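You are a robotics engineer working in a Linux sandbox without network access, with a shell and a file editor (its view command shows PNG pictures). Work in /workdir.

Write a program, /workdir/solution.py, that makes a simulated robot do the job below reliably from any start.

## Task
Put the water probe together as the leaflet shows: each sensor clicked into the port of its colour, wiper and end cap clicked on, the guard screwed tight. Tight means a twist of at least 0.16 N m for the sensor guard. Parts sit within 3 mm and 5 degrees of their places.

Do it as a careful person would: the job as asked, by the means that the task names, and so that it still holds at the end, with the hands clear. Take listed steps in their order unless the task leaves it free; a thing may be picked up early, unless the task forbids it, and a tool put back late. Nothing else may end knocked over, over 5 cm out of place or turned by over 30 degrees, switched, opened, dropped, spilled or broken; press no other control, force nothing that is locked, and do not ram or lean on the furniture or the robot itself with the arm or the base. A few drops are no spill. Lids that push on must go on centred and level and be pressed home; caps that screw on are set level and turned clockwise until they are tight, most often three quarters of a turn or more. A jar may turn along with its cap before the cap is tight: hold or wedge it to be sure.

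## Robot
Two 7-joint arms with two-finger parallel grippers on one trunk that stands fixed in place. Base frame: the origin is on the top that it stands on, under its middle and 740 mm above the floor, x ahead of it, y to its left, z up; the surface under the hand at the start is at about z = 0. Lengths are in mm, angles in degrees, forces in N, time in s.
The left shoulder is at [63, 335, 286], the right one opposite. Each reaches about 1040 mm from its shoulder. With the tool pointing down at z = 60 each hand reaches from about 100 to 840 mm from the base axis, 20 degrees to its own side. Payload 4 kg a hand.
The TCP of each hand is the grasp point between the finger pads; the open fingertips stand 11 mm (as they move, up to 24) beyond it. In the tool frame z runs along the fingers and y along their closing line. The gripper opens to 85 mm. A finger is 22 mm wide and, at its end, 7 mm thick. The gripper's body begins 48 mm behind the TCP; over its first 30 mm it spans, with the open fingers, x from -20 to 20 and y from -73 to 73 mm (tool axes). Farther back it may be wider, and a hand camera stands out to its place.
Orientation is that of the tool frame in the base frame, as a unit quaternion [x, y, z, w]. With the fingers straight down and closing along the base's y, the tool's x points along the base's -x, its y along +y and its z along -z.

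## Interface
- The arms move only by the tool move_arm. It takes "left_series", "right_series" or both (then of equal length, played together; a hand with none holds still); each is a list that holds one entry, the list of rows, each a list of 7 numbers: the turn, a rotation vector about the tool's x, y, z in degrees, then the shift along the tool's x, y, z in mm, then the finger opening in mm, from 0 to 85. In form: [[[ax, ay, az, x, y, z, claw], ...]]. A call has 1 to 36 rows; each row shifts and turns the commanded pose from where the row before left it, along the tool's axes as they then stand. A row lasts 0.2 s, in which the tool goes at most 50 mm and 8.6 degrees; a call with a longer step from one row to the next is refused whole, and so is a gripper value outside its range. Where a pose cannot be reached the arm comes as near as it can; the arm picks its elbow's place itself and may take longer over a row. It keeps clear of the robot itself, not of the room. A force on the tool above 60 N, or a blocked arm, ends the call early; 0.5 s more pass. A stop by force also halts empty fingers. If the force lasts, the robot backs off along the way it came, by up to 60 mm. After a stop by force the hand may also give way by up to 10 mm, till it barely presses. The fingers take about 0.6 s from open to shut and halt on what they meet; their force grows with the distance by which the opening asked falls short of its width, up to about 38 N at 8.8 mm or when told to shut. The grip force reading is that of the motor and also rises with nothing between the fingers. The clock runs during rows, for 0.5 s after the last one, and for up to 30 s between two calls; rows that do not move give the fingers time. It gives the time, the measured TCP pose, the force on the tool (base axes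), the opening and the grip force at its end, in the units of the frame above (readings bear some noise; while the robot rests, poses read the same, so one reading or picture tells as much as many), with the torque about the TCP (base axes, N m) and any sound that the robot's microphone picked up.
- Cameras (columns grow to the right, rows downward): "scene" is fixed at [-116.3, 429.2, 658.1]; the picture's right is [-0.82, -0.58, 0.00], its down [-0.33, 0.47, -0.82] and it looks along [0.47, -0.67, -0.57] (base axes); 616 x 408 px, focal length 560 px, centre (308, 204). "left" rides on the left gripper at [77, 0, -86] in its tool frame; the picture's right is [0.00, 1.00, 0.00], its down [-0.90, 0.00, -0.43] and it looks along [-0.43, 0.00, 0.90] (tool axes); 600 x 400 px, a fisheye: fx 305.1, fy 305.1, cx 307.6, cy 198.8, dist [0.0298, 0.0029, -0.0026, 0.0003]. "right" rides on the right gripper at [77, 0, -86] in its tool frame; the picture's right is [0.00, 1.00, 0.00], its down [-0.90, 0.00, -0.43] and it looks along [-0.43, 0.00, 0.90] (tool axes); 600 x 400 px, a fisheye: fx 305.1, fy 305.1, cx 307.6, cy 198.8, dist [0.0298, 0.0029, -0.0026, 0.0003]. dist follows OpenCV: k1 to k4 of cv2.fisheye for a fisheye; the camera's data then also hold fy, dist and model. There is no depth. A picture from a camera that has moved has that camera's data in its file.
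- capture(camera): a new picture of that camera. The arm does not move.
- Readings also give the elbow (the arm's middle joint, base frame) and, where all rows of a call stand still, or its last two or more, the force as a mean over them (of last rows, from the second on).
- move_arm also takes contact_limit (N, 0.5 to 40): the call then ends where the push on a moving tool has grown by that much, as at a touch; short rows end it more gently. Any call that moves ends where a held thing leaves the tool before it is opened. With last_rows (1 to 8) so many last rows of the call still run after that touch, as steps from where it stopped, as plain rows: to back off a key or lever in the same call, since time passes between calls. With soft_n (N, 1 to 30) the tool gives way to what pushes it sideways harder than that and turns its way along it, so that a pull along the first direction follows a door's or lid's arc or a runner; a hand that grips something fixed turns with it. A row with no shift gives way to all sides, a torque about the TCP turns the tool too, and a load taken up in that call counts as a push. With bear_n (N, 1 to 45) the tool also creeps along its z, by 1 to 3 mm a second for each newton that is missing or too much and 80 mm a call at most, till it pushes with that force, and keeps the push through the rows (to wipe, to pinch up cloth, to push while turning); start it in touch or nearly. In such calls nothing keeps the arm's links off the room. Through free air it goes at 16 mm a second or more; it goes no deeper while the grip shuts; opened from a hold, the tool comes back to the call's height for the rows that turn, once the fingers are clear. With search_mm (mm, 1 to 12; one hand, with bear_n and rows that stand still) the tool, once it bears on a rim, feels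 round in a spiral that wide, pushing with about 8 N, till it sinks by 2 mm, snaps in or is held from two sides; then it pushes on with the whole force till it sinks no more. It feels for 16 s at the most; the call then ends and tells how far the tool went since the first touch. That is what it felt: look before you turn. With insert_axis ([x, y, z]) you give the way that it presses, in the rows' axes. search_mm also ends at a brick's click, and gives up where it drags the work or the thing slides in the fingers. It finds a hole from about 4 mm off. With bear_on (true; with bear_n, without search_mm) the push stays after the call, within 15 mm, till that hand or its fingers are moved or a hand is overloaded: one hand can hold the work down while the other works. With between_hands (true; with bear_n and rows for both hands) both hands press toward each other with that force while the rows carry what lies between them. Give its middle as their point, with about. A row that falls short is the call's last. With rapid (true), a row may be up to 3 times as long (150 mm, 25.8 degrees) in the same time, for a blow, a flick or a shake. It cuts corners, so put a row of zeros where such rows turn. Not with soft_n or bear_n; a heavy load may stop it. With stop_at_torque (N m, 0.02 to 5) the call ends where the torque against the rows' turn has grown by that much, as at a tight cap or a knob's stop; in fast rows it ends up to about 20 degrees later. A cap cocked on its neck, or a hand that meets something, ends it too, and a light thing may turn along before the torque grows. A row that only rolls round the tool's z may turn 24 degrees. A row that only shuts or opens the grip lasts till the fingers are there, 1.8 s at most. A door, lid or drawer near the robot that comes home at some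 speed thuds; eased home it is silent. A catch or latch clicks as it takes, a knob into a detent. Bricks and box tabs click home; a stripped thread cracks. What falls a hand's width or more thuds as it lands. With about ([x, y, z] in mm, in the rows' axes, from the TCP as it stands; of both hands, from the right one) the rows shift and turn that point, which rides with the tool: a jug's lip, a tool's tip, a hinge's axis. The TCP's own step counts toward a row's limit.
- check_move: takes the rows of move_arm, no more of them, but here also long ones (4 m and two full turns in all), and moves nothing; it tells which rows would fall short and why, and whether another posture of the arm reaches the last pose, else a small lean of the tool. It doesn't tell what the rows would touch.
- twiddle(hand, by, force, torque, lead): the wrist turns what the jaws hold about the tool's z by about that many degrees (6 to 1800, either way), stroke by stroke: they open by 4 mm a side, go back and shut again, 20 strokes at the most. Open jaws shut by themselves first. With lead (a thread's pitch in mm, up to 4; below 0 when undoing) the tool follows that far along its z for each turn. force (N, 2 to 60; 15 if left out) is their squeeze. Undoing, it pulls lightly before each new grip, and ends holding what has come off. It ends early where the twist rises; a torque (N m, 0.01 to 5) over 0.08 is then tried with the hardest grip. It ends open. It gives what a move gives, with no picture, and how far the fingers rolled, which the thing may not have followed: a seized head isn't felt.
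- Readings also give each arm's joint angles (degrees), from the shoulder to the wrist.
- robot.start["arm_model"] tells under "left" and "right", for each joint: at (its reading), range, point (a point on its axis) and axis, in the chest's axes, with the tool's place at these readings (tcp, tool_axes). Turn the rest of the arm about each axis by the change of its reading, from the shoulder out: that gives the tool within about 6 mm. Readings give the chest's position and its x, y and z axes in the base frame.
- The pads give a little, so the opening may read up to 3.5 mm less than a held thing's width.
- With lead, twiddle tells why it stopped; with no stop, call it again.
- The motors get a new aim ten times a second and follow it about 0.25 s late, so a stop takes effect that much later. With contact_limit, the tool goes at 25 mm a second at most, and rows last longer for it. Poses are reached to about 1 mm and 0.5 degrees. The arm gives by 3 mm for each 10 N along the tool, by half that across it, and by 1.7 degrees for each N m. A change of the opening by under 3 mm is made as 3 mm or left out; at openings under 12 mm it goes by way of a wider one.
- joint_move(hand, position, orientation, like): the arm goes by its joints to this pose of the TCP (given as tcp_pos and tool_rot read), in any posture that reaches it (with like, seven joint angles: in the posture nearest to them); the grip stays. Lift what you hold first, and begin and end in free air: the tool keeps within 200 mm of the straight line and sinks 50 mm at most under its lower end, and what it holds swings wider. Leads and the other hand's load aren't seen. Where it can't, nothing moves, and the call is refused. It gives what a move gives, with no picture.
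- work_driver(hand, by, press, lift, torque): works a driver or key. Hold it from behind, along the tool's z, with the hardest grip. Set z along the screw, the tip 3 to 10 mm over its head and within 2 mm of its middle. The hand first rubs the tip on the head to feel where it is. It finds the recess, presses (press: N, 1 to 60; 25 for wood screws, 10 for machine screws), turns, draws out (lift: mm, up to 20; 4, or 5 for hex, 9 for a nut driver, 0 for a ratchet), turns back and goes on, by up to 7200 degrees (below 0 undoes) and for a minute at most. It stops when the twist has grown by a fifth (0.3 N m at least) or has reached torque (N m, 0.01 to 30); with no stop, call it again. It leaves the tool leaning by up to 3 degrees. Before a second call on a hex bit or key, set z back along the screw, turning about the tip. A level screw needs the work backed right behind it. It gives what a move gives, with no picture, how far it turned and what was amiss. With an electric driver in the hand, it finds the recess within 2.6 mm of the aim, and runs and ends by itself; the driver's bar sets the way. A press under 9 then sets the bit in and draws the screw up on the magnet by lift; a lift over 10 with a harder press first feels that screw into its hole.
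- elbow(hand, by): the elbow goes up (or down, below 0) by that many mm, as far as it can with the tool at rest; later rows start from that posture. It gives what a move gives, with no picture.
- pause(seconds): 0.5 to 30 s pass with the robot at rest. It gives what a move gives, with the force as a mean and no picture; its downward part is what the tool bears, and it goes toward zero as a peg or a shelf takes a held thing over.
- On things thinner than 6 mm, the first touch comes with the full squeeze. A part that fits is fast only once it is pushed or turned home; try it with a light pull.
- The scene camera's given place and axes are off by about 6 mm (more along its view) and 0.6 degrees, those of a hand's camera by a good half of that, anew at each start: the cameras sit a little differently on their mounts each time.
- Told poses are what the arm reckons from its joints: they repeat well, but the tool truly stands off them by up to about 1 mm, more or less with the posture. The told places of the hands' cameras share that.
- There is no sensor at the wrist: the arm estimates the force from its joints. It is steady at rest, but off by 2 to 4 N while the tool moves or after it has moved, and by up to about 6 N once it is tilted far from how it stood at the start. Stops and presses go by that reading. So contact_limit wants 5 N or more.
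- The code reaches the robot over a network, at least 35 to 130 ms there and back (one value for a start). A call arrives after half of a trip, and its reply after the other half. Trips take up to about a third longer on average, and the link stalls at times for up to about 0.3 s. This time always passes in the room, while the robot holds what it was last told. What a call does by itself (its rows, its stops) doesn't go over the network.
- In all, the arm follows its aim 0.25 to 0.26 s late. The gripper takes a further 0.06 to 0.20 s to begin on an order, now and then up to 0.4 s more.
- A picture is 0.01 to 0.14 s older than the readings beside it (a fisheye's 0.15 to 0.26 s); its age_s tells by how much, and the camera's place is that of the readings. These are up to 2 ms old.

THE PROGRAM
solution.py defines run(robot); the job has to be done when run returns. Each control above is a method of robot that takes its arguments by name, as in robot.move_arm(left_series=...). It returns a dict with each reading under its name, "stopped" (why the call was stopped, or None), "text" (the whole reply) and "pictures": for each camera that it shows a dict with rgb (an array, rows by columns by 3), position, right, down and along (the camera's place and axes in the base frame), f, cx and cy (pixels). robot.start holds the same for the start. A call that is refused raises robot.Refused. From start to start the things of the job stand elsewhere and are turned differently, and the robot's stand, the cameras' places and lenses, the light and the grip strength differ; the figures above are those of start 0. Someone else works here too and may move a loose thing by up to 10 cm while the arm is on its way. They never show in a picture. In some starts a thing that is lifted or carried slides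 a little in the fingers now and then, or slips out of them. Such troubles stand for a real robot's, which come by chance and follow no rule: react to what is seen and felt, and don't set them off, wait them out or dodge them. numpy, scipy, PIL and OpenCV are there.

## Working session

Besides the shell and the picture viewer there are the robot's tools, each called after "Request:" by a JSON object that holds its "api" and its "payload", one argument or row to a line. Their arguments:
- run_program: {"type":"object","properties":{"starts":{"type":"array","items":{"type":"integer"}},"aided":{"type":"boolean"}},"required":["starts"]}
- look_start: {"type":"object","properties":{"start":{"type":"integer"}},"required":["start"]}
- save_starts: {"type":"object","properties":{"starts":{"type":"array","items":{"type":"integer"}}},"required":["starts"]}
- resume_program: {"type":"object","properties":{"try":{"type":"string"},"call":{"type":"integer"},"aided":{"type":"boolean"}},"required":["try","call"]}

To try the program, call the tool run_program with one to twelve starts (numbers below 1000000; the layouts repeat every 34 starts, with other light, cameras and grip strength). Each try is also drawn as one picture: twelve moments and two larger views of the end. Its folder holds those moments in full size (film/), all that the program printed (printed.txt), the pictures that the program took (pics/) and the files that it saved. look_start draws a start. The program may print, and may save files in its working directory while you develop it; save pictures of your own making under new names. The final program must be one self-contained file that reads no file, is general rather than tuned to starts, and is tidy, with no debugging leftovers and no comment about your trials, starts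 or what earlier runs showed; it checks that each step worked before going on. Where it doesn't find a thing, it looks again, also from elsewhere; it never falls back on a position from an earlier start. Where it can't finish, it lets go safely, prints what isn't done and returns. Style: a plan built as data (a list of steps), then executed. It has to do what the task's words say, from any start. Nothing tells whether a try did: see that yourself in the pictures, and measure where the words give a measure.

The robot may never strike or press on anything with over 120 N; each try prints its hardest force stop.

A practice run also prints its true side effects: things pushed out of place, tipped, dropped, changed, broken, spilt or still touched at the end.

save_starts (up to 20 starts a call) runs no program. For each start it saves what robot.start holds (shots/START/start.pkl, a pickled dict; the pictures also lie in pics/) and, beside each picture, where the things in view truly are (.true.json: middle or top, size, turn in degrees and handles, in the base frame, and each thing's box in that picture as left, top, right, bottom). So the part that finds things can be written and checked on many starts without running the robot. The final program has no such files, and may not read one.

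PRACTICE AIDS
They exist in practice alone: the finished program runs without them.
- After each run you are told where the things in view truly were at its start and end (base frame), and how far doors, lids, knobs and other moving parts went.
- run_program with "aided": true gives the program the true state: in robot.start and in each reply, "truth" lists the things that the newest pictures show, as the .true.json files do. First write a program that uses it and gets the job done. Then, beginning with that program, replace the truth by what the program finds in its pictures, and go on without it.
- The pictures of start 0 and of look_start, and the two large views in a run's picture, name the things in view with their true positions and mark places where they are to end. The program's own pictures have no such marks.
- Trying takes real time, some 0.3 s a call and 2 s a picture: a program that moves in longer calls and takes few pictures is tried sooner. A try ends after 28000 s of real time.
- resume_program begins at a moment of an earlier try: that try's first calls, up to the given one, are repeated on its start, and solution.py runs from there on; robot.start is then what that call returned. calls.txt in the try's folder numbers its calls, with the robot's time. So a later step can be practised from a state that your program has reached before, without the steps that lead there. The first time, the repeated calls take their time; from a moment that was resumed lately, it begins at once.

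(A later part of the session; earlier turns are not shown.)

```bash
cd /workdir; grep '>>' runs/026_start1/log.txt | cut -c1-190
```

```text
>> STEP find the probe and its parts [cpu 1]
>> board [288.4 227.8   0. ] 0.96 [cpu 1]
>> calibration 1 [-0.   0.  -0.2] [269.7 231.8  83. ] 0.06 [-134.6   55.1  138.1   -9.4] [cpu 2]
>> calibration 2 [-2.3  1.4 -0.2] [271.5 229.   82.9] 0.07 [-132.3   55.8  148.8   -9. ] [cpu 2]
>> calibration 3 [-3.   1.7 -0.1] [271.3 229.2  82.8] 0.16 [-134.6   55.8  129.3   -3.9] [cpu 3]
>> calibration 4 [-3.6 -0.7 -0.1] [271.7 229.2  82.4] 0.28 [-134.1   55.8  126.7   -2.5] [cpu 3]
>> calibration 5 [-3.7 -0.8 -0.1] [271.7 229.2  82.3] 0.24 [-134.1   54.6  137.3   -5.5] [cpu 3]
>> calibration 1 [ 0.4  0.4 -2.4] [271.2 230.6  82.1] 0.22 [-135.2   55.2  134.1   -5.7] [cpu 5]
>> calibration 2 [ 0.3  1.3 -4.1] [271.8 230.   81.9] 0.14 [-132.4   56.6  146.3   -8.4] [cpu 5]
>> calibration 3 [ 0.8  0.6 -5.1] [272.2 229.8  82.2] 0.16 [-136.3   56.1  127.9   -2.7] [cpu 5]
>> calibration 4 [ 1.3  0.8 -5.1] [272.1 229.9  82. ] 0.23 [-133.7   56.   133.3   -6.3] [cpu 6]
>> calibration 5 [ 1.4  1.3 -5.2] [272.1 229.7  81.8] 0.39 [-132.3   55.6  125.8   -1.7] [cpu 6]
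>> board [287.9 229.4   0. ] 0.0 0.96 [cpu 7]
>> fit1 rest end cap s=0.57 c[344.3 100.3  17.1] tilt 1.0 head -102.4 foot moved [ 1.1 -1.8  0.1] err [ 1.3 -0.7  0.1] T0/135 v[14, 5, 12, 4]
>> fit2 rest guard s=0.54 c[214.7  -3.6  35. ] tilt 91.4 head 100.1 foot moved [2.2 4.9 6.2] err [-0.3 -2.6 -2. ] T89/-90 v[5, 12, 16, 14]
>> fit3 rest guard s=0.54 c[214.7  -3.7  35. ] tilt 88.5 head -79.9 foot moved [-2.1  4.2  3.8] err [-0.3 -2.7 -2. ] T89/-90 v[5, 12, 14, 16]
>> fit4 rest guard s=0.54 c[214.7  -3.6  35. ] tilt 91.5 head 100.1 foot moved [ -1.2 -10.3   6.2] err [-0.3 -2.6 -2. ] T89/-90 v[5, 12, 16, 14]
>> fit5 rest guard s=0.54 c[214.7  -3.6  35. ] tilt 88.5 head -79.9 foot moved [ 6.8 -8.5  3.8] err [-0.3 -2.6 -2. ] T89/-90 v[5, 12, 14, 16]
>> fit6 rest guard s=0.22 c[222.  -28.1  59.6] tilt 3.9 head -20.7 foot moved [-8.8 -1.9  3.8] err [  7.  -27.1  22.6] T89/-90 v[5, 12, 16, 14]
>> fit7 rest wiper s=0.46 c[302.7 353.2  14. ] tilt 85.9 head -24.4 foot moved [ 1.4  1.7 -0.8] err [ 0.7  1.2 -2. ] T84/93 v[7, 6, 13, 4]
>> fit8 rest wiper s=0.46 c[302.7 353.2  14. ] tilt 85.8 head -24.5 foot moved [ 0.6  0.4 -0.8] err [ 0.7  1.2 -2. ] T84/93 v[7, 6, 13, 4]
>> fit9 rest wiper s=0.46 c[302.7 353.2  14.1] tilt 85.9 head -24.4 foot moved [ 1.3  2.7 -0.7] err [ 0.7  1.2 -1.9] T84/93 v[7, 6, 13, 4]
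>> fit10 rest wiper s=0.23 c[244.6 394.1   7.7] tilt 87.9 head 130.6 foot moved [ 0.1  0.2 -5.6] err [-57.4  42.1  -8.3] T84/93 v[7, 6, 13, 4]
>> fit11 rest wiper s=0.08 c[331.7 116.4  51.4] tilt 0.2 head -2.3 foot moved [ 4.6 -2.8  1.4] err [  29.7 -235.6   35.4] T84/93 v[14, 5, 12, 4]
>> fit12 rest yellow sensor s=0.11 c[294.  358.4   9.7] tilt 86.9 head -19.3 foot moved [-0.6  1.2 -2.1] err [ 82.   23.4 -34.3] T0/-90 v[7, 6, 13, 4]
>> fit13 rest yellow sensor s=0.09 c[299.3 351.4   9.2] tilt 88.3 head -26.3 foot moved [ 5.  -3.6 -1.8] err [ 87.3  16.4 -34.8] T0/-90 v[7, 6, 13, 4]
>> fit14 rest yellow sensor s=0.09 c[247.7 384.4   6.4] tilt 88.6 head 140.4 foot moved [-1.4  0.5 -4.4] err [ 35.7  49.4 -37.6] T0/-90 v[7, 6, 13, 4]
>> fit15 rest yellow sensor s=0.00 c[345.7 108.8  10. ] tilt 90.0 head 15.0 foot moved [0. 0. 0.] err [ 133.7 -226.2  -34. ] T0/-90 v[14, 5, 12, 4]
>> fit16 rest yellow sensor s=0.63 c[209.4 336.8  39.7] tilt 0.7 head -42.1 foot moved [-3.   3.3 -1.8] err [-2.6  1.8 -4.3] T0/-90 v[7, 6, 13, 4]
>> fit17 rest green sensor s=0.08 c[296.5 357.6  10.7] tilt 89.3 head -26.0 foot moved [3.4 3.1 0.3] err [ 84.5 -67.4 -33.3] T0/-90 v[7, 6, 13, 4]
>> fit18 rest green sensor s=0.17 c[294.9 358.9  10. ] tilt 87.2 head -16.7 foot moved [-0.7  1.  -1.7] err [ 82.9 -66.1 -34. ] T0/-90 v[7, 6, 13, 4]
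>> fit19 rest green sensor s=0.14 c[295.2 360.8  10.4] tilt 86.7 head -20.8 foot moved [ 0.9  4.4 -1.6] err [ 83.2 -64.2 -33.6] T0/-90 v[7, 6, 13, 4]
>> fit20 rest green sensor s=0.11 c[298.4 347.9  11.1] tilt 96.0 head -32.2 foot moved [ 6.  -4.4  4.6] err [ 86.4 -77.1 -32.9] T0/-90 v[7, 6, 13, 4]
>> fit21 rest green sensor s=0.52 c[210.6 424.4  41.5] tilt 0.2 head 176.5 foot moved [-1.7 -0.8 -0.5] err [-1.4 -0.6 -2.5] T0/-90 v[7, 8, 6, 13]
>> fit22 rest blue sensor s=0.08 c[289.9 361.   10.4] tilt 89.5 head -15.7 foot moved [-1.5  0.3  0.1] err [ 77.9 -19.  -29.6] T0/-90 v[7, 6, 13, 4]
>> fit23 rest blue sensor s=0.18 c[289.9 358.    8.2] tilt 85.5 head -26.8 foot moved [ 0.4  1.6 -4.1] err [ 77.9 -22.  -31.8] T0/-90 v[7, 6, 13, 4]
>> fit24 rest blue sensor s=0.08 c[290.  358.   13.5] tilt 87.0 head -34.7 foot moved [2.4 4.5 1.9] err [ 78.  -22.  -26.5] T0/-90 v[7, 6, 13, 4]
>> fit25 rest blue sensor s=0.08 c[290.5 358.8   6.3] tilt 91.9 head -38.9 foot moved [ 3.2  7.  -2.7] err [ 78.5 -21.2 -33.7] T0/-90 v[7, 6, 13, 4]
>> fit26 rest blue sensor s=0.46 c[210.8 378.3  43.2] tilt 0.2 head -0.8 foot moved [-1.2 -1.5  5.2] err [-1.2 -1.7  3.2] T0/-90 v[7, 6, 13, 8]
>> fit27 rest red sensor s=0.15 c[297.9 358.2   9.8] tilt 91.2 head -19.9 foot moved [3.5 1.2 0.5] err [ 85.9  68.2 -33.2] T0/-90 v[7, 6, 13, 4]
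>> fit28 rest red sensor s=0.10 c[298.  350.3  11. ] tilt 91.1 head -29.0 foot moved [ 4.8 -3.3  1.6] err [ 86.   60.3 -32. ] T0/-90 v[7, 6, 13, 4]
>> fit29 rest red sensor s=0.09 c[251.4 382.6   9.1] tilt 88.1 head 143.2 foot moved [ 2.9  0.5 -2. ] err [ 39.4  92.6 -33.9] T0/-90 v[7, 6, 13, 4]
>> fit30 rest red sensor s=0.09 c[248.6 352.3   7.2] tilt 86.1 head -144.9 foot moved [ 0.4 -1.  -5. ] err [ 36.6  62.3 -35.8] T0/-90 v[7, 6, 13, 4]
>> fit31 rest red sensor s=0.59 c[211.  290.1  42.1] tilt 0.4 head -17.7 foot moved [-2.1  1.7  1.1] err [-1.   0.1 -0.9] T0/-90 v[7, 6, 13, 4]
>> STEP click in the red sensor [cpu 66]
>> fit32 rest red sensor s=0.59 c[211.6 288.7  43.2] tilt 0.3 head -28.2 foot moved [ 0.7 -1.4  1. ] err [-0.4 -1.3  0.2] T0/-90 v[17, 18]
>> grip right 26.56 lean 12.0 -0.21 [-0.  0. 14.] [cpu 68]
>> fit33 probe  s=0.41 c[272.5 230.1  81.2] tilt 0.0 head -0.2 foot moved [ 0.4  0.4 -0.6] err [ 0.5  0.1 -2.3] T0/-90 v[19]
>> fit34 rest red sensor s=0.72 c[211.8 289.9  42.4] tilt 0.6 head -46.6 foot moved [ 0.   1.4 -0.7] err [-0.2 -0.1 -0.6] T0/-90 v[20]
>> fit35 rest red sensor s=0.67 c[211.8 289.3  42.3] tilt 1.4 head -38.3 foot moved [-0.3 -0.4 -0.2] err [-0.2 -0.7 -0.7] T0/-90 v[21]
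>> fit36 held red sensor s=0.54 c[284.5 217.1 182.9] tilt 0.7 head -20.1 foot moved [-1.3 -0.1  0.5] err [-0.5 -0.9 -1.1] T1/-90 v[22]
>> fit37 held red sensor s=0.57 c[286.2 216.  185.4] tilt 3.5 head -29.6 foot moved [-1.  -0.4  3.1] err [ 1.2 -2.   1.4] T1/-90 v[22]
>> fit38 probe  s=0.53 c[271.7 229.5  80.7] tilt 0.0 head 0.0 foot moved [-0.8 -0.6 -0.4] err [-0.3 -0.5 -2.8] T0/-90 v[22]
>> fit39 held red sensor s=0.48 c[283.8 217.3 125.2] tilt 0.9 head -29.8 foot moved [-0.5  0.4  0.1] err [-0.2 -0.7 -0.8] T2/-90 v[23]
>> fit40 held red sensor s=0.52 c[285.8 216.  127.9] tilt 3.1 head -30.3 foot moved [ 0.4 -0.1  2.9] err [ 1.8 -2.   1.9] T2/-90 v[23]
>> fit41 probe  s=0.60 c[271.  229.8  80.8] tilt 0.0 head -0.1 foot moved [-0.8  0.2  0.1] err [-1.  -0.2 -2.7] T0/-90 v[23]
>> lowered (0, 0) True 5.57 foot off [ 0.2 -0.7] TRUE [283.0, 218.0, 105.0] tilt 5 yaw -91.0 [cpu 70]
>> touched True 3.52 [cpu 70]
>> pressed 1 2.12 TRUE [285.0, 218.0, 104.0] tilt 1 yaw -78.0 [cpu 70]
>> STEP click in the blue sensor [cpu 70]
>> fit42 rest blue sensor s=0.46 c[212.1 379.1  42.6] tilt 2.3 head -159.4 foot moved [ 2.6  1.1 -0.6] err [ 0.1 -0.9  2.6] T0/-90 v[24, 25]
>> grip left 48.13 lean 36.0 -0.59 [-0. -0. 18.] [cpu 74]
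>> fit43 probe  s=0.36 c[271.8 228.4  80.7] tilt 0.0 head -1.6 foot moved [ 0.8 -1.4 -0.1] err [-0.2 -1.6 -2.8] T0/-91 v[26]
>> fit44 rest blue sensor s=0.52 c[211.7 378.7  41.1] tilt 2.2 head -176.2 foot moved [-0.4 -0.7 -1.5] err [-0.3 -1.3  1.1] T0/-90 v[27]
>> fit45 rest blue sensor s=0.52 c[211.  379.   41.1] tilt 2.1 head -177.9 foot moved [-0.7  0.3 -0.1] err [-1.  -1.   1.1] T0/-90 v[28]
>> fit46 held blue sensor s=0.51 c[284.5 240.7 178.6] tilt 0.4 head -100.2 foot moved [-0.3  0.4 -0.2] err [-0.5 -1.3  1.6] T2/-32 v[29]
>> fit47 held blue sensor s=0.51 c[283.4 239.  177.4] tilt 2.9 head -121.3 foot moved [-0.6 -0.3 -1.3] err [-1.6 -3.   0.4] T2/-32 v[29]
>> fit48 probe  s=0.34 c[271.2 227.6  80.8] tilt 0.0 head -1.5 foot moved [-0.6 -0.7  0.1] err [-0.8 -2.4 -2.7] T0/-91 v[29]
>> fit49 held blue sensor s=0.46 c[284.6 240.4 123. ] tilt 0.8 head -73.1 foot moved [0.1 0.3 0.3] err [-0.4 -1.6  1. ] T2/-32 v[30]
>> fit50 held blue sensor s=0.48 c[285.7 242.  124. ] tilt 1.5 head 22.2 foot moved [0.5 1.2 1.3] err [0.7 0.  2. ] T2/-32 v[30]
>> fit51 probe  s=0.34 c[271.1 227.9  81. ] tilt 0.0 head -0.5 foot moved [-0.1  0.2  0.2] err [-0.9 -2.1 -2.5] T0/-91 v[30]
>> lowered (0, 0) True 4.74 foot off [0.4 0.6] TRUE [285.0, 243.0, 102.0] tilt 2 yaw -32.0 [cpu 75]
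>> touched True 3.51 [cpu 76]
>> pressed 1 2.21 TRUE [285.0, 242.0, 101.0] tilt 0 yaw -31.0 [cpu 76]
>> STEP click in the green sensor [cpu 76]
>> fit52 rest green sensor s=0.50 c[212.2 424.5  42.8] tilt 0.2 head 13.6 foot moved [1.4 0.1 1.2] err [ 0.2 -0.5 -1.2] T0/-90 v[31, 32]
>> grip left 54.93 lean 24.0 -0.41 [-0.  0. 18.] [cpu 80]
>> fit53 probe  s=0.41 c[271.7 229.5  81.1] tilt 0.0 head -0.5 foot moved [0.6 1.6 0.1] err [-0.3 -0.5 -2.4] T0/-91 v[33]
>> fit54 rest green sensor s=0.54 c[211.7 420.9  41.7] tilt 0.4 head 81.1 foot moved [-0.5 -3.8 -1.1] err [-0.3 -4.1 -2.3] T0/-90 v[34]
>> fit55 rest green sensor s=0.58 c[211.2 420.4  42. ] tilt 0.8 head 122.2 foot moved [-0.2 -0.6  0.3] err [-0.8 -4.6 -2. ] T0/-90 v[35]
>> fit56 held green sensor s=0.58 c[259.5 215.7 183.9] tilt 0.8 head 155.5 foot moved [ 0.7 -0.9  0.8] err [-3.5 -1.3 -1.1] T0/-166 v[36]
>> fit57 held green sensor s=0.58 c[258.8 215.6 183.4] tilt 2.6 head 174.7 foot moved [ 1.1 -0.9  0.3] err [-4.2 -1.4 -1.6] T0/-166 v[36]
>> fit58 probe  s=0.42 c[270.6 228.2  81.1] tilt 0.0 head 0.3 foot moved [-1.1 -1.3 -0. ] err [-1.4 -1.8 -2.4] T0/-91 v[36]
>> fit59 held green sensor s=0.51 c[257.2 215.4 126.6] tilt 0.4 head 160.8 foot moved [ 0.3  0.1 -0.1] err [-3.8 -0.6 -1.4] T0/-166 v[37]
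>> fit60 held green sensor s=0.52 c[259.6 215.5 124.9] tilt 3.4 head 179.8 foot moved [ 4.5  0.2 -1.7] err [-1.4 -0.5 -3.1] T0/-166 v[37]
>> fit61 probe  s=0.43 c[271.1 228.9  81.9] tilt 0.0 head -0.6 foot moved [0.5 0.7 0.9] err [-0.9 -1.1 -1.6] T0/-91 v[37]
>> lowered (0, 0) True 11.6 foot off [0.3 0.5] TRUE [262.0, 218.0, 117.0] tilt 1 yaw -166.0 [cpu 81]
>> fit62 held green sensor s=0.28 c[258.4 216.8 122.9] tilt 0.2 head -87.0 foot moved [-0.   0.1  0.2] err [-4.6 -1.2 -1.1] T1/-166 v[38]
>> fit63 held green sensor s=0.32 c[259.2 216.8 120.8] tilt 1.9 head -169.9 foot moved [ 1.9  0.2 -1.9] err [-3.8 -1.2 -3.2] T1/-166 v[38]
>> fit64 probe  s=0.41 c[270.8 229.   82. ] tilt 0.0 head -0.6 foot moved [-0.2  0.1  0.1] err [-1.2 -1.  -1.5] T0/-91 v[38]
>> lowered (2, 0) True -0.66 foot off [ 0.7 -0.1] TRUE [260.0, 217.0, 106.0] tilt 3 yaw -166.0 [cpu 82]
>> touched True 2.6 [cpu 82]
>> pressed 1 1.3 TRUE [259.0, 217.0, 105.0] tilt 1 yaw -167.0 [cpu 82]
>> STEP click in the yellow sensor [cpu 82]
>> fit65 rest yellow sensor s=0.59 c[211.2 333.3  42.4] tilt 0.2 head 57.3 foot moved [ 2.1 -3.9  2.7] err [-0.8 -1.7 -1.6] T0/-90 v[39, 40]
>> grip right 60.66 lean 0.0 0.0 [ 4. -0. 18.] [cpu 87]
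>> fit66 probe  s=0.49 c[272.  229.7  81.7] tilt 0.0 head -0.1 foot moved [ 1.2  0.8 -0.3] err [ 0.  -0.3 -1.8] T0/-90 v[41]
>> fit67 rest yellow sensor s=0.62 c[212.  334.9  41.4] tilt 0.5 head -50.0 foot moved [ 0.7  2.  -1. ] err [ 0.  -0.1 -2.6] T0/-90 v[42]
>> fit68 rest yellow sensor s=0.62 c[211.4 335.2  42. ] tilt 1.1 head -41.0 foot moved [-1.   0.5  0.7] err [-0.6  0.2 -2. ] T0/-90 v[43]
>> fit69 held yellow sensor s=0.59 c[259.  240.8 181.7] tilt 0.5 head -26.0 foot moved [ 0.4 -0.8 -1. ] err [ 0.  -1.2 -1.3] T1/-120 v[44]
>> fit70 held yellow sensor s=0.58 c[258.6 241.3 180.5] tilt 0.2 head 21.0 foot moved [ 0.2 -0.6 -2.2] err [-0.4 -0.7 -2.5] T1/-120 v[44]
>> fit71 probe  s=0.48 c[273.  228.5  81.6] tilt 0.0 head 0.1 foot moved [ 1.  -1.3 -0.1] err [ 1.  -1.5 -1.9] T0/-90 v[44]
>> fit72 held yellow sensor s=0.59 c[260.1 241.  126.2] tilt 0.4 head 103.9 foot moved [-0.5 -0.7 -0.6] err [-0.9 -1.  -1.8] T1/-120 v[45]
>> fit73 held yellow sensor s=0.58 c[259.1 242.1 123.3] tilt 1.5 head 119.2 foot moved [-1.1 -0.1 -3.4] err [-1.9  0.1 -4.7] T1/-120 v[45]
>> fit74 probe  s=0.48 c[271.8 229.   82. ] tilt 0.0 head -0.1 foot moved [-1.2  0.5  0.4] err [-0.2 -1.  -1.5] T0/-90 v[45]
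>> lowered (0, 0) False 0.25 foot off [-0.4  0.3] TRUE [259.0, 243.0, 106.0] tilt 1 yaw -120.0 [cpu 88]
>> touched True 2.34 [cpu 89]
>> pressed 1 1.24 TRUE [259.0, 245.0, 105.0] tilt 2 yaw -121.0 [cpu 89]
>> STEP click in the wiper [cpu 89]
>> fit75 rest wiper s=0.52 c[302.8 350.8  14.3] tilt 84.4 head -24.5 foot moved [ 0.2 -2.4 -0.8] err [ 0.8 -1.2 -1.7] T84/93 v[46, 47]
>> grip left 61.73 lean 80.0 -0.98 [ 7.  -0.  19.8] [cpu 91]
>> fit76 probe  s=0.43 c[271.  227.5  81.7] tilt 0.0 head -0.3 foot moved [-0.8 -1.4 -0.2] err [-1.  -2.5 -1.8] T0/-90 v[48]
>> fit77 rest wiper s=0.52 c[302.2 351.1  15.1] tilt 83.5 head -24.6 foot moved [-0.6  0.4  0.1] err [ 0.2 -0.9 -0.9] T84/93 v[49]
>> fit78 rest wiper s=0.48 c[302.2 351.4  15.6] tilt 82.7 head -24.7 foot moved [ 0.1  0.4 -0.1] err [ 0.2 -0.6 -0.4] T84/93 v[50]
>> fit79 held wiper s=0.45 c[269.8 227.1 191.5] tilt 0.5 head 113.1 foot moved [-0.7 -0.6  0.1] err [-0.2 -0.9 -0.5] T2/78 v[51]
>> fit80 held wiper s=0.45 c[269.8 227.1 191.4] tilt 1.1 head 104.5 foot moved [-0.7 -1.1  0.1] err [-0.2 -0.9 -0.6] T2/78 v[51]
>> fit81 probe  s=0.50 c[272.1 228.5  81.2] tilt 0.0 head -1.1 foot moved [ 1.   0.9 -0.5] err [ 0.1 -1.5 -2.3] T0/-90 v[51]
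>> fit82 held wiper s=0.44 c[272.5 229.3 135.4] tilt 0.6 head 98.7 foot moved [ 0.1 -0.2 -0.2] err [-0.5  0.3 -1.6] T2/78 v[52]
>> fit83 held wiper s=0.45 c[272.5 229.3 135.3] tilt 1.6 head 91.7 foot moved [ 0.1 -0.9 -0.3] err [-0.5  0.3 -1.7] T2/78 v[52]
>> fit84 probe  s=0.31 c[271.6 228.4  82.2] tilt 0.0 head -0.1 foot moved [-0.5 -0.   1. ] err [-0.4 -1.6 -1.3] T0/-90 v[52]
>> lowered (0, 0) True 1.24 foot off [-0.1  0.2] TRUE [272.0, 229.0, 115.0] tilt 2 yaw 78.0 [cpu 93]
>> touched True 2.47 [cpu 93]
>> pressed 1 1.07 TRUE [272.0, 230.0, 113.0] tilt 0 yaw 78.0 [cpu 93]
>> STEP screw the guard tight [cpu 93]
>> fit85 rest guard s=0.44 c[214.3  -2.1  35.4] tilt 89.4 head 99.5 foot moved [-0.9  1.4 -1.3] err [-0.7 -1.1 -1.6] T89/-90 v[53, 54]
>> ribs [8.7 1.7] [cpu 94]
>> grip left 47.85 lean 80.0 -0.98 [ 4.   0.  13.2] [cpu 96]
>> fit86 probe  s=0.43 c[271.1 230.3  81.9] tilt 0.0 head -0.1 foot moved [-0.5  1.9 -0.3] err [-0.9  0.3 -1.6] T0/-90 v[55]
>> fit87 rest guard s=0.46 c[214.1  -3.   37. ] tilt 88.8 head 99.2 foot moved [-0.4 -1.   1.1] err [-0.9 -2.  -0. ] T89/-90 v[56]
>> fit88 rest guard s=0.42 c[214.7  -3.   37.1] tilt 88.8 head 99.2 foot moved [0.6 0.  0. ] err [-0.3 -2.   0.1] T89/-90 v[57]
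>> fit89 held guard s=0.51 c[270.8 229.8 214.7] tilt 0.8 head 136.2 foot moved [ 0.1 -0.5 -0.3] err [-0.2 -0.2 -1.3] T1/59 v[58]
>> fit90 held guard s=0.51 c[270.8 229.8 214.7] tilt 0.8 head 134.5 foot moved [ 0.1 -0.5 -0.3] err [-0.2 -0.2 -1.3] T1/59 v[58]
>> fit91 held guard s=0.53 c[271.4 230.2 204. ] tilt 0.1 head 127.0 foot moved [-0.  -0.2  0. ] err [-0.6  0.2 -1. ] T1/59 v[59]
>> fit92 held guard s=0.53 c[271.4 230.2 204. ] tilt 0.1 head 136.3 foot moved [-0.  -0.2  0. ] err [-0.6  0.2 -1. ] T1/59 v[59]
>> lowered (0, 0) True 13.12 foot off [-0.6 -0.1] TRUE [271.0, 230.0, 131.0] tilt 1 yaw 59.0 [cpu 97]
>> fit93 rest guard s=0.50 c[267.7 230.5 127. ] tilt 2.8 head 112.1 foot moved [-2.5 -2.   4.1] err [-2.3 -1.5 -3. ] T2/60 v[60, 61]
>> fit94 held guard s=0.37 c[271.8 229.8 135.9] tilt 1.2 head 156.6 foot moved [ 1.7 -0.5  0.2] err [-0.2 -1.2 -2.1] T2/60 v[62]
>> fit95 held guard s=0.54 c[271.6 231.5 139.5] tilt 4.5 head -104.1 foot moved [1.6 5.3 4. ] err [-0.4  0.5  1.5] T2/60 v[62]
>> neck 16.6 TRUE [271.0, 230.0, 132.0] tilt 4 yaw 59.0 [cpu 98]
>> neck searched 13.82 TRUE [268.0, 235.0, 130.0] tilt 4 yaw 57.0 [cpu 98]
>> twiddled None 360.0 TRUE [263.0, 237.0, 124.0] tilt 6 yaw 70.0 [cpu 98]
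>> twiddled None 360.0 TRUE [271.0, 241.0, 122.0] tilt 6 yaw 105.0 [cpu 99]
>> twiddled None 360.0 TRUE [271.0, 240.0, 120.0] tilt 5 yaw 105.0 [cpu 99]
>> twiddled the twist at the wrist rose to the torque asked for 99.0 TRUE [272.0, 233.0, 118.0] tilt 0 yaw 55.0 [cpu 99]
>> twiddled the twist at the wrist rose to the torque asked for 2.0 TRUE [272.0, 233.0, 118.0] tilt 0 yaw 55.0 [cpu 99]
>> fit96 rest guard s=0.65 c[272.1 231.9 116.6] tilt 0.4 head 138.8 foot moved [ 1.2  1.4 -6.4] err [ 0.1 -1.1 -1.4] T0/55 v[63, 64]
>> STEP click on the end cap [cpu 100]
>> fit97 rest end cap s=0.65 c[341.3 101.6  15. ] tilt 0.9 head -146.4 foot moved [-2.9  1.2 -2.1] err [-0.7 -1.4 -2. ] T0/134 v[65, 66]
>> grip left 26.8 lean 0.0 -0.0 [-0.   0.  13.2] [cpu 101]
>> fit98 probe  s=0.46 c[271.2 233.6  81.3] tilt 0.0 head -1.9 foot moved [ 0.1  3.3 -0.6] err [-0.8  0.6 -2.2] T0/-91 v[67]
>> fit99 rest end cap s=0.72 c[341.2 102.4  16.7] tilt 0.6 head -152.8 foot moved [-0.1  0.7  1.8] err [-0.8 -0.6 -0.3] T0/134 v[68]
>> fit100 rest end cap s=0.70 c[340.9 101.2  17.1] tilt 0.2 head 53.1 foot moved [-0.5 -1.2  0.3] err [-1.1 -1.8  0.1] T0/134 v[69]
>> fit101 held end cap s=0.71 c[271.3 233.9 193.7] tilt 0.4 head 51.0 foot moved [ 0.2  0.1 -0.8] err [-0.7 -1.1 -0.3] T0/163 v[70]
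>> fit102 held end cap s=0.71 c[271.4 234.  193.4] tilt 0.1 head -19.0 foot moved [ 0.3  0.3 -1. ] err [-0.6 -1.  -0.6] T0/163 v[70]
>> fit103 probe  s=0.36 c[272.  232.5  81.3] tilt 0.0 head -3.5 foot moved [ 0.8 -1.2 -0. ] err [ 0.  -0.5 -2.2] T0/-91 v[70]
>> fit104 held end cap s=0.71 c[272.2 232.1 185. ] tilt 0.5 head -95.4 foot moved [ 0.1  0.3 -0.1] err [-0.8 -0.9 -1. ] T1/162 v[71]
>> fit105 held end cap s=0.71 c[272.2 232.2 184.9] tilt 0.7 head -106.9 foot moved [ 0.2  0.5 -0.3] err [-0.8 -0.8 -1.1] T1/162 v[71]
>> fit106 probe  s=0.34 c[272.1 232.5  81.1] tilt 0.0 head -4.1 foot moved [ 0.1  0.  -0.2] err [ 0.1 -0.5 -2.4] T0/-91 v[71]
>> lowered (0, 0) True 2.59 foot off [ 0.1 -0.5] TRUE [272.0, 233.0, 170.0] tilt 1 yaw 162.0 [cpu 102]
>> touched True 3.58 [cpu 103]
>> pressed 1 2.48 TRUE [273.0, 233.0, 168.0] tilt 0 yaw 162.0 [cpu 103]
>> STEP take the hands clear [cpu 103]
```

Request:
{"api": "run_program", "payload": {
  "starts": [0,2,3,4,5,6,7,8,9,10,11,12],
  "aided": true
}}

```text
start 0: the program ran to its end; ended at 402 s after 253 calls; force stops 0; side effects: none; picture: runs/027_start0/film.png
truly, at the start (base frame, mm): blue sensor middle [212.0, -20.0, 40.0], turned -90.0 degrees; red sensor middle [212.0, -110.0, 43.0], turned -90.0 degrees; yellow sensor middle [212.0, -65.0, 44.0], turned -90.0 degrees; green sensor middle [212.0, 25.0, 44.0], turned -90.0 degrees; wiper middle [254.0, 17.0, 16.0], turned -178.0 degrees; sensor guard middle [221.0, -260.0, 37.0], turned 149.0 degrees; end cap middle [334.0, -281.0, 17.0], turned 177.0 degrees; water probe leaflet middle [498.0, -81.0, 143.0], turned -89.0 degrees; probe body middle [272.0, -170.0, 46.0], turned -90.0 degrees; grey work board middle [287.0, -170.0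, 11.0], turned -90.0 degrees
truly, at the end (base frame, mm): blue sensor middle [256.0, -23.0, 14.0], turned 6.0 degrees; red sensor middle [285.0, -183.0, 104.0], turned -90.0 degrees; yellow sensor middle [212.0, -65.0, 44.0], turned -90.0 degrees; green sensor middle [212.0, 25.0, 44.0], turned -90.0 degrees; wiper middle [257.0, 18.0, 16.0], turned 59.0 degrees; sensor guard middle [221.0, -260.0, 37.0], turned 149.0 degrees; end cap middle [334.0, -281.0, 17.0], turned 177.0 degrees; probe body middle [272.0, -170.0, 46.0], turned -91.0 degrees; grey work board middle [287.0, -170.0, 11.0], turned -90.0 degrees; water probe leaflet middle [498.0, -81.0, 143.0], turned -89.0 degrees
Done: find the probe and its parts.
Setback, trying to click in the red sensor: the probe was not where it had been.
Setback, trying to click in the red sensor: the probe was not where it had been.
Done: click in the red sensor.
Setback, trying to click in the blue sensor: the blue sensor does not go in.
Setback, trying to click in the blue sensor: there is no way to grip the blue sensor.
Setback, trying to click in the blue sensor: there is no way to grip the blue sensor.
Setback, trying to click in the blue sensor: there is no way to grip the blue sensor.
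Setback, trying to click in the blue sensor: there is no way to grip the blue sensor.
Not done: click in the blue sensor; click in the green sensor; click in the yellow sensor; click in the wiper; screw the guard tight; click on the end cap; take the hands clear.

start 2: the program ran to its end; ended at 1112 s after 575 calls; force stops 0; side effects: none; picture: runs/027_start2/film.png
truly, at the start (base frame, mm): blue sensor middle [162.0, 330.0, 40.0], turned -90.0 degrees; red sensor middle [162.0, 240.0, 43.0], turned -90.0 degrees; yellow sensor middle [162.0, 285.0, 44.0], turned -90.0 degrees; green sensor middle [162.0, 375.0, 44.0], turned -90.0 degrees; wiper middle [235.0, 317.0, 16.0], turned 109.0 degrees; sensor guard middle [175.0, 60.0, 37.0], turned -178.0 degrees; end cap middle [273.0, 40.0, 17.0], turned 63.0 degrees; water probe leaflet middle [440.0, 271.0, 143.0], turned -94.0 degrees; probe body middle [222.0, 180.0, 46.0], turned -90.0 degrees; grey work board middle [237.0, 180.0, 11.0], turned -90.0 degrees
truly, at the end (base frame, mm): blue sensor middle [232.0, 192.0, 101.0], turned -33.0 degrees; red sensor middle [231.0, 167.0, 104.0], turned -97.0 degrees; yellow sensor middle [208.0, 194.0, 105.0], turned 34.0 degrees; green sensor middle [206.0, 169.0, 105.0], turned 120.0 degrees; wiper middle [219.0, 180.0, 113.0], turned -68.0 degrees; sensor guard middle [219.0, 180.0, 118.0], turned -49.0 degrees; end cap middle [219.0, 180.0, 168.0], turned 70.0 degrees
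Done: find the probe and its parts.
Done: click in the red sensor.
Done: click in the blue sensor.
Setback, trying to click in the green sensor: the green sensor does not go in.
Done: click in the green sensor.
Done: click in the yellow sensor.
Done: click in the wiper.
Setback, trying to screw the guard tight: the guard is no longer where it was.
Setback, trying to screw the guard tight: the guard is nowhere to be seen.
Setback, trying to screw the guard tight: the guard is nowhere to be seen.
Done: screw the guard tight.
Done: click on the end cap.
Done: take the hands clear.
The probe is put together.

start 3: the program ran to its end; ended at 336 s after 214 calls; force stops 0; side effects: none; picture: runs/027_start3/film.png
truly, at the start (base frame, mm): blue sensor middle [212.0, -20.0, 40.0], turned -90.0 degrees; red sensor middle [212.0, -110.0, 43.0], turned -90.0 degrees; yellow sensor middle [212.0, -65.0, 44.0], turned -90.0 degrees; green sensor middle [212.0, 25.0, 44.0], turned -90.0 degrees; wiper middle [182.0, 79.0, 12.0], turned 143.0 degrees; sensor guard middle [230.0, -321.0, 37.0], turned 151.0 degrees; end cap middle [376.0, -205.0, 17.0], turned -86.0 degrees; water probe leaflet middle [499.0, -164.0, 143.0], turned -91.0 degrees; probe body middle [272.0, -170.0, 46.0], turned -90.0 degrees; grey work board middle [287.0, -170.0, 11.0], turned -90.0 degrees
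truly, at the end (base frame, mm): blue sensor middle [257.0, 3.0, 14.0], turned -170.0 degrees; red sensor middle [285.0, -183.0, 104.0], turned -90.0 degrees; yellow sensor middle [212.0, -65.0, 44.0], turned -90.0 degrees; green sensor middle [212.0, 25.0, 44.0], turned -90.0 degrees; wiper middle [182.0, 79.0, 12.0], turned 140.0 degrees; sensor guard middle [233.0, -312.0, 37.0], turned 70.0 degrees; end cap middle [376.0, -205.0, 17.0], turned -86.0 degrees; probe body middle [272.0, -170.0, 46.0], turned -90.0 degrees; grey work board middle [287.0, -170.0, 11.0], turned -90.0 degrees; water probe leaflet middle [499.0, -164.0, 143.0], turned -91.0 degrees
Done: find the probe and its parts.
Done: click in the red sensor.
Setback, trying to click in the blue sensor: the blue sensor does not go in.
Setback, trying to click in the blue sensor: there is no way to grip the blue sensor.
Setback, trying to click in the blue sensor: there is no way to grip the blue sensor.
Setback, trying to click in the blue sensor: there is no way to grip the blue sensor.
Setback, trying to click in the blue sensor: there is no way to grip the blue sensor.
Not done: click in the blue sensor; click in the green sensor; click in the yellow sensor; click in the wiper; screw the guard tight; click on the end cap; take the hands clear.

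start 4: the program ran to its end; ended at 328 s after 214 calls; force stops 0; side effects: none; picture: runs/027_start4/film.png
truly, at the start (base frame, mm): blue sensor middle [212.0, 180.0, 40.0], turned -90.0 degrees; red sensor middle [212.0, 90.0, 43.0], turned -90.0 degrees; yellow sensor middle [212.0, 135.0, 44.0], turned -90.0 degrees; green sensor middle [212.0, 225.0, 44.0], turned -90.0 degrees; wiper middle [295.0, 259.0, 12.0], turned 137.0 degrees; sensor guard middle [171.0, -188.0, 35.0], turned 180.0 degrees; end cap middle [366.0, -158.0, 17.0], turned 165.0 degrees; water probe leaflet middle [502.0, -74.0, 143.0], turned -91.0 degrees; probe body middle [272.0, 30.0, 46.0], turned -90.0 degrees; grey work board middle [287.0, 30.0, 11.0], turned -90.0 degrees
truly, at the end (base frame, mm): blue sensor middle [66.0, 62.0, 6.0], turned -128.0 degrees; red sensor middle [284.0, 17.0, 104.0], turned -90.0 degrees; yellow sensor middle [212.0, 135.0, 44.0], turned -90.0 degrees; green sensor middle [212.0, 225.0, 44.0], turned -90.0 degrees; wiper middle [295.0, 259.0, 12.0], turned 128.0 degrees; sensor guard middle [171.0, -188.0, 35.0], turned 180.0 degrees; end cap middle [366.0, -158.0, 17.0], turned 165.0 degrees; probe body middle [272.0, 30.0, 46.0], turned -90.0 degrees; grey work board middle [287.0, 30.0, 11.0], turned -90.0 degrees; water probe leaflet middle [502.0, -74.0, 143.0], turned -91.0 degrees
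Done: find the probe and its parts.
Done: click in the red sensor.
Setback, trying to click in the blue sensor: the blue sensor does not go in.
Setback, trying to click in the blue sensor: there is no way to grip the blue sensor.
Setback, trying to click in the blue sensor: there is no way to grip the blue sensor.
Setback, trying to click in the blue sensor: there is no way to grip the blue sensor.
Setback, trying to click in the blue sensor: there is no way to grip the blue sensor.
Not done: click in the blue sensor; click in the green sensor; click in the yellow sensor; click in the wiper; screw the guard tight; click on the end cap; take the hands clear.

start 5: the program ran to its end; ended at 506 s after 284 calls; force stops 0; side effects: none; picture: runs/027_start5/film.png
truly, at the start (base frame, mm): blue sensor middle [212.0, 380.0, 40.0], turned -90.0 degrees; red sensor middle [212.0, 290.0, 43.0], turned -90.0 degrees; yellow sensor middle [212.0, 335.0, 44.0], turned -90.0 degrees; green sensor middle [212.0, 425.0, 44.0], turned -90.0 degrees; wiper middle [305.0, 291.0, 16.0], turned 102.0 degrees; sensor guard middle [212.0, 88.0, 37.0], turned 121.0 degrees; end cap middle [358.0, 61.0, 17.0], turned 125.0 degrees; water probe leaflet middle [500.0, 180.0, 143.0], turned -92.0 degrees; probe body middle [272.0, 230.0, 46.0], turned -90.0 degrees; grey work board middle [287.0, 230.0, 11.0], turned -90.0 degrees
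truly, at the end (base frame, mm): blue sensor middle [284.0, 243.0, 101.0], turned -16.0 degrees; red sensor middle [285.0, 218.0, 104.0], turned -91.0 degrees; yellow sensor middle [259.0, 242.0, 105.0], turned -120.0 degrees; green sensor middle [260.0, 217.0, 105.0], turned -166.0 degrees; wiper middle [310.0, 293.0, 16.0], turned 24.0 degrees; sensor guard middle [209.0, 88.0, 37.0], turned -171.0 degrees; end cap middle [358.0, 61.0, 17.0], turned 125.0 degrees; probe body middle [272.0, 230.0, 46.0], turned -89.0 degrees; grey work board middle [287.0, 230.0, 11.0], turned -90.0 degrees; water probe leaflet middle [500.0, 180.0, 143.0], turned -92.0 degrees
Done: find the probe and its parts.
Done: click in the red sensor.
Done: click in the blue sensor.
Done: click in the green sensor.
Done: click in the yellow sensor.
Setback, trying to click in the wiper: there is no way to grip the wiper.
Setback, trying to click in the wiper: there is no way to grip the wiper.
Setback, trying to click in the wiper: there is no way to grip the wiper.
Setback, trying to click in the wiper: there is no way to grip the wiper.
Setback, trying to click in the wiper: there is no way to grip the wiper.
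Not done: click in the wiper; screw the guard tight; click on the end cap; take the hands clear.

start 6: the program ran to its end; ended at 6 s after 15 calls; force stops 0; side effects: none; picture: runs/027_start6/film.png
truly, at the start (base frame, mm): blue sensor middle [212.0, 180.0, 40.0], turned -90.0 degrees; red sensor middle [212.0, 90.0, 43.0], turned -90.0 degrees; yellow sensor middle [212.0, 135.0, 44.0], turned -90.0 degrees; green sensor middle [212.0, 225.0, 44.0], turned -90.0 degrees; wiper middle [310.0, 158.0, 16.0], turned 109.0 degrees; sensor guard middle [206.0, -54.0, 37.0], turned 171.0 degrees; end cap middle [365.0, 74.0, 17.0], turned 110.0 degrees; water probe leaflet middle [498.0, 54.0, 143.0], turned -90.0 degrees; probe body middle [272.0, 30.0, 46.0], turned -90.0 degrees; grey work board middle [287.0, 30.0, 11.0], turned -90.0 degrees
truly, at the end (base frame, mm): blue sensor middle [212.0, 180.0, 40.0], turned -90.0 degrees; red sensor middle [212.0, 90.0, 43.0], turned -90.0 degrees; yellow sensor middle [212.0, 135.0, 44.0], turned -90.0 degrees; green sensor middle [212.0, 225.0, 44.0], turned -90.0 degrees; wiper middle [310.0, 158.0, 16.0], turned 109.0 degrees; sensor guard middle [206.0, -54.0, 37.0], turned 171.0 degrees; end cap middle [365.0, 74.0, 17.0], turned 110.0 degrees; water probe leaflet middle [498.0, 54.0, 143.0], turned -90.0 degrees; probe body middle [272.0, 30.0, 46.0], turned -90.0 degrees; grey work board middle [287.0, 30.0, 11.0], turned -90.0 degrees
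Setback, trying to find the probe and its parts: there is no place to look from.
Setback, trying to find the probe and its parts: there is no place to look from.
Setback, trying to find the probe and its parts: there is no place to look from.
Setback, trying to find the probe and its parts: there is no place to look from.
Setback, trying to find the probe and its parts: there is no place to look from.
Not done: find the probe and its parts; click in the red sensor; click in the blue sensor; click in the green sensor; click in the yellow sensor; click in the wiper; screw the guard tight; click on the end cap; take the hands clear.

start 7: the program ran to its end; ended at 984 s after 530 calls; force stops 0; side effects: none; picture: runs/027_start7/film.png
truly, at the start (base frame, mm): blue sensor middle [212.0, 280.0, 40.0], turned -90.0 degrees; red sensor middle [212.0, 190.0, 43.0], turned -90.0 degrees; yellow sensor middle [212.0, 235.0, 44.0], turned -90.0 degrees; green sensor middle [212.0, 325.0, 44.0], turned -90.0 degrees; wiper middle [321.0, 219.0, 16.0], turned -17.0 degrees; sensor guard middle [241.0, 21.0, 37.0], turned -146.0 degrees; end cap middle [357.0, 78.0, 17.0], turned -147.0 degrees; water probe leaflet middle [493.0, 170.0, 143.0], turned -89.0 degrees; probe body middle [272.0, 130.0, 46.0], turned -90.0 degrees; grey work board middle [287.0, 130.0, 11.0], turned -90.0 degrees
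truly, at the end (base frame, mm): sensor guard middle [272.0, 130.0, 118.0], turned 156.0 degrees; end cap middle [272.0, 130.0, 168.0], turned -134.0 degrees
Done: find the probe and its parts.
Done: click in the red sensor.
Done: click in the blue sensor.
Setback, trying to click in the green sensor: the green sensor does not go in.
Done: click in the green sensor.
Done: click in the yellow sensor.
Done: click in the wiper.
Done: screw the guard tight.
Done: click on the end cap.
Done: take the hands clear.
The probe is put together.

start 8: the program ran to its end; ended at 488 s after 248 calls; force stops 0; side effects: none; picture: runs/027_start8/film.png
truly, at the start (base frame, mm): blue sensor middle [212.0, 380.0, 40.0], turned -90.0 degrees; red sensor middle [212.0, 290.0, 43.0], turned -90.0 degrees; yellow sensor middle [212.0, 335.0, 44.0], turned -90.0 degrees; green sensor middle [212.0, 425.0, 44.0], turned -90.0 degrees; wiper middle [275.0, 302.0, 16.0], turned -159.0 degrees; sensor guard middle [254.0, 151.0, 37.0], turned -120.0 degrees; end cap middle [363.0, 101.0, 17.0], turned 5.0 degrees; water probe leaflet middle [494.0, 218.0, 143.0], turned -90.0 degrees; probe body middle [272.0, 230.0, 46.0], turned -90.0 degrees; grey work board middle [287.0, 230.0, 11.0], turned -90.0 degrees
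truly, at the end (base frame, mm): blue sensor middle [285.0, 242.0, 101.0], turned -31.0 degrees; red sensor middle [285.0, 217.0, 104.0], turned -92.0 degrees; yellow sensor middle [260.0, 242.0, 105.0], turned -121.0 degrees; green sensor middle [260.0, 217.0, 105.0], turned -166.0 degrees; wiper middle [275.0, 302.0, 16.0], turned -160.0 degrees; sensor guard middle [254.0, 151.0, 37.0], turned -120.0 degrees; end cap middle [363.0, 101.0, 17.0], turned 5.0 degrees; probe body middle [273.0, 230.0, 46.0], turned -90.0 degrees; grey work board middle [287.0, 230.0, 11.0], turned -90.0 degrees; water probe leaflet middle [494.0, 218.0, 143.0], turned -90.0 degrees
Done: find the probe and its parts.
Done: click in the red sensor.
Done: click in the blue sensor.
Done: click in the green sensor.
Done: click in the yellow sensor.
Setback, trying to click in the wiper: there is no way to grip the wiper.
Setback, trying to click in the wiper: there is no way to grip the wiper.
Setback, trying to click in the wiper: there is no way to grip the wiper.
Setback, trying to click in the wiper: there is no way to grip the wiper.
Setback, trying to click in the wiper: there is no way to grip the wiper.
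Not done: click in the wiper; screw the guard tight; click on the end cap; take the hands clear.

start 9: the program ran to its end; ended at 959 s after 585 calls; force stops 0; side effects: none; picture: runs/027_start9/film.png
truly, at the start (base frame, mm): blue sensor middle [212.0, 280.0, 40.0], turned -90.0 degrees; red sensor middle [212.0, 190.0, 43.0], turned -90.0 degrees; yellow sensor middle [212.0, 235.0, 44.0], turned -90.0 degrees; green sensor middle [212.0, 325.0, 44.0], turned -90.0 degrees; wiper middle [260.0, 394.0, 12.0], turned -20.0 degrees; sensor guard middle [263.0, 36.0, 37.0], turned -150.0 degrees; end cap middle [325.0, 235.0, 17.0], turned 151.0 degrees; water probe leaflet middle [488.0, 114.0, 143.0], turned -91.0 degrees; probe body middle [272.0, 130.0, 46.0], turned -90.0 degrees; grey work board middle [287.0, 130.0, 11.0], turned -90.0 degrees
truly, at the end (base frame, mm): blue sensor middle [285.0, 142.0, 101.0], turned -17.0 degrees; red sensor middle [285.0, 117.0, 104.0], turned -108.0 degrees; yellow sensor middle [260.0, 143.0, 106.0], turned 60.0 degrees; green sensor middle [260.0, 117.0, 105.0], turned 67.0 degrees; wiper middle [260.0, 394.0, 12.0], turned -21.0 degrees; sensor guard middle [261.0, 34.0, 37.0], turned -133.0 degrees; end cap middle [325.0, 235.0, 17.0], turned 151.0 degrees; probe body middle [272.0, 130.0, 46.0], turned -91.0 degrees; grey work board middle [287.0, 130.0, 11.0], turned -90.0 degrees; water probe leaflet middle [488.0, 114.0, 143.0], turned -91.0 degrees
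Done: find the probe and its parts.
Done: click in the red sensor.
Done: click in the blue sensor.
Setback, trying to click in the green sensor: the green sensor does not go in.
Setback, trying to click in the green sensor: the green sensor does not go in.
Done: click in the green sensor.
Setback, trying to click in the yellow sensor: the yellow sensor is not in its place.
Setback, trying to click in the yellow sensor: the yellow sensor is nowhere to be seen.
Setback, trying to click in the yellow sensor: the yellow sensor is nowhere to be seen.
Setback, trying to click in the yellow sensor: the yellow sensor is nowhere to be seen.
Setback, trying to click in the yellow sensor: there is no way to grip the yellow sensor.
Not done: click in the yellow sensor; click in the wiper; screw the guard tight; click on the end cap; take the hands clear.

start 10: the program ran to its end; ended at 610 s after 347 calls; force stops 0; side effects: none; picture: runs/027_start10/film.png
truly, at the start (base frame, mm): blue sensor middle [212.0, -20.0, 40.0], turned -90.0 degrees; red sensor middle [212.0, -110.0, 43.0], turned -90.0 degrees; yellow sensor middle [212.0, -65.0, 44.0], turned -90.0 degrees; green sensor middle [212.0, 25.0, 44.0], turned -90.0 degrees; wiper middle [307.0, 75.0, 12.0], turned -13.0 degrees; sensor guard middle [260.0, -425.0, 35.0], turned -90.0 degrees; end cap middle [324.0, -258.0, 17.0], turned -81.0 degrees; water probe leaflet middle [498.0, -165.0, 143.0], turned -92.0 degrees; probe body middle [272.0, -170.0, 46.0], turned -90.0 degrees
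truly, at the end (base frame, mm): blue sensor middle [53.0, -199.0, 6.0], turned -123.0 degrees; red sensor middle [285.0, -182.0, 104.0], turned -75.0 degrees; yellow sensor middle [212.0, -65.0, 44.0], turned -90.0 degrees; green sensor middle [212.0, 25.0, 44.0], turned -90.0 degrees; wiper middle [307.0, 75.0, 12.0], turned -12.0 degrees; sensor guard middle [260.0, -425.0, 35.0], turned -90.0 degrees; end cap middle [324.0, -258.0, 17.0], turned -81.0 degrees; probe body middle [272.0, -169.0, 46.0], turned -90.0 degrees; grey work board middle [287.0, -170.0, 11.0], turned -90.0 degrees
Done: find the probe and its parts.
Done: click in the red sensor.
Setback, trying to click in the blue sensor: the blue sensor does not go in.
Setback, trying to click in the blue sensor: something is in the way to the blue sensor.
Setback, trying to click in the blue sensor: something is in the way to the blue sensor.
Setback, trying to click in the blue sensor: something is in the way to the blue sensor.
Setback, trying to click in the blue sensor: something is in the way to the blue sensor.
Not done: click in the blue sensor; click in the green sensor; click in the yellow sensor; click in the wiper; screw the guard tight; click on the end cap; take the hands clear.

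start 11: the program ran to its end; ended at 339 s after 220 calls; force stops 0; side effects: none; picture: runs/027_start11/film.png
truly, at the start (base frame, mm): blue sensor middle [212.0, -20.0, 40.0], turned -90.0 degrees; red sensor middle [212.0, -110.0, 43.0], turned -90.0 degrees; yellow sensor middle [212.0, -65.0, 44.0], turned -90.0 degrees; green sensor middle [212.0, 25.0, 44.0], turned -90.0 degrees; wiper middle [261.0, -233.0, 16.0], turned -143.0 degrees; sensor guard middle [300.0, -385.0, 37.0], turned -130.0 degrees; end cap middle [363.0, -231.0, 17.0], turned -32.0 degrees; water probe leaflet middle [494.0, -170.0, 143.0], turned -90.0 degrees; probe body middle [272.0, -170.0, 46.0], turned -90.0 degrees; grey work board middle [287.0, -170.0, 11.0], turned -90.0 degrees
truly, at the end (base frame, mm): blue sensor middle [253.0, -2.0, 14.0], turned 178.0 degrees; red sensor middle [285.0, -182.0, 104.0], turned -90.0 degrees; yellow sensor middle [212.0, -65.0, 44.0], turned -90.0 degrees; green sensor middle [212.0, 25.0, 44.0], turned -90.0 degrees; wiper middle [261.0, -233.0, 16.0], turned -143.0 degrees; sensor guard middle [298.0, -387.0, 37.0], turned -130.0 degrees; end cap middle [363.0, -231.0, 17.0], turned -32.0 degrees; probe body middle [272.0, -170.0, 46.0], turned -90.0 degrees; grey work board middle [287.0, -170.0, 11.0], turned -90.0 degrees; water probe leaflet middle [494.0, -170.0, 143.0], turned -90.0 degrees
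Done: find the probe and its parts.
Done: click in the red sensor.
Setback, trying to click in the blue sensor: the blue sensor does not go in.
Setback, trying to click in the blue sensor: there is no way to grip the blue sensor.
Setback, trying to click in the blue sensor: there is no way to grip the blue sensor.
Setback, trying to click in the blue sensor: there is no way to grip the blue sensor.
Setback, trying to click in the blue sensor: there is no way to grip the blue sensor.
Not done: click in the blue sensor; click in the green sensor; click in the yellow sensor; click in the wiper; screw the guard tight; click on the end cap; take the hands clear.

start 12: the program ran to its end; ended at 472 s after 316 calls; force stops 0; side effects: none; picture: runs/027_start12/film.png
truly, at the start (base frame, mm): blue sensor middle [212.0, -20.0, 40.0], turned -90.0 degrees; red sensor middle [212.0, -110.0, 43.0], turned -90.0 degrees; yellow sensor middle [212.0, -65.0, 44.0], turned -90.0 degrees; green sensor middle [212.0, 25.0, 44.0], turned -90.0 degrees; wiper middle [244.0, 68.0, 12.0], turned 44.0 degrees; sensor guard middle [207.0, -334.0, 37.0], turned 180.0 degrees; end cap middle [359.0, -207.0, 17.0], turned 160.0 degrees; water probe leaflet middle [499.0, -188.0, 143.0], turned -90.0 degrees; probe body middle [272.0, -170.0, 46.0], turned -90.0 degrees; grey work board middle [287.0, -170.0, 11.0], turned -90.0 degrees
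truly, at the end (base frame, mm): blue sensor middle [112.0, 10.0, 6.0], turned -38.0 degrees; red sensor middle [285.0, -183.0, 104.0], turned -90.0 degrees; yellow sensor middle [212.0, -65.0, 44.0], turned -90.0 degrees; green sensor middle [212.0, 25.0, 44.0], turned -90.0 degrees; wiper middle [244.0, 68.0, 12.0], turned 16.0 degrees; sensor guard middle [207.0, -334.0, 37.0], turned 180.0 degrees; end cap middle [359.0, -207.0, 17.0], turned 160.0 degrees; probe body middle [272.0, -171.0, 46.0], turned -90.0 degrees; grey work board middle [287.0, -170.0, 11.0], turned -90.0 degrees; water probe leaflet middle [499.0, -188.0, 143.0], turned -90.0 degrees
Done: find the probe and its parts.
Done: click in the red sensor.
Setback, trying to click in the blue sensor: the blue sensor does not go in.
Setback, trying to click in the blue sensor: the blue sensor does not go in.
Setback, trying to click in the blue sensor: there is no way to grip the blue sensor.
Setback, trying to click in the blue sensor: there is no way to grip the blue sensor.
Setback, trying to click in the blue sensor: there is no way to grip the blue sensor.
Not done: click in the blue sensor; click in the green sensor; click in the yellow sensor; click in the wiper; screw the guard tight; click on the end cap; take the hands clear.
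```

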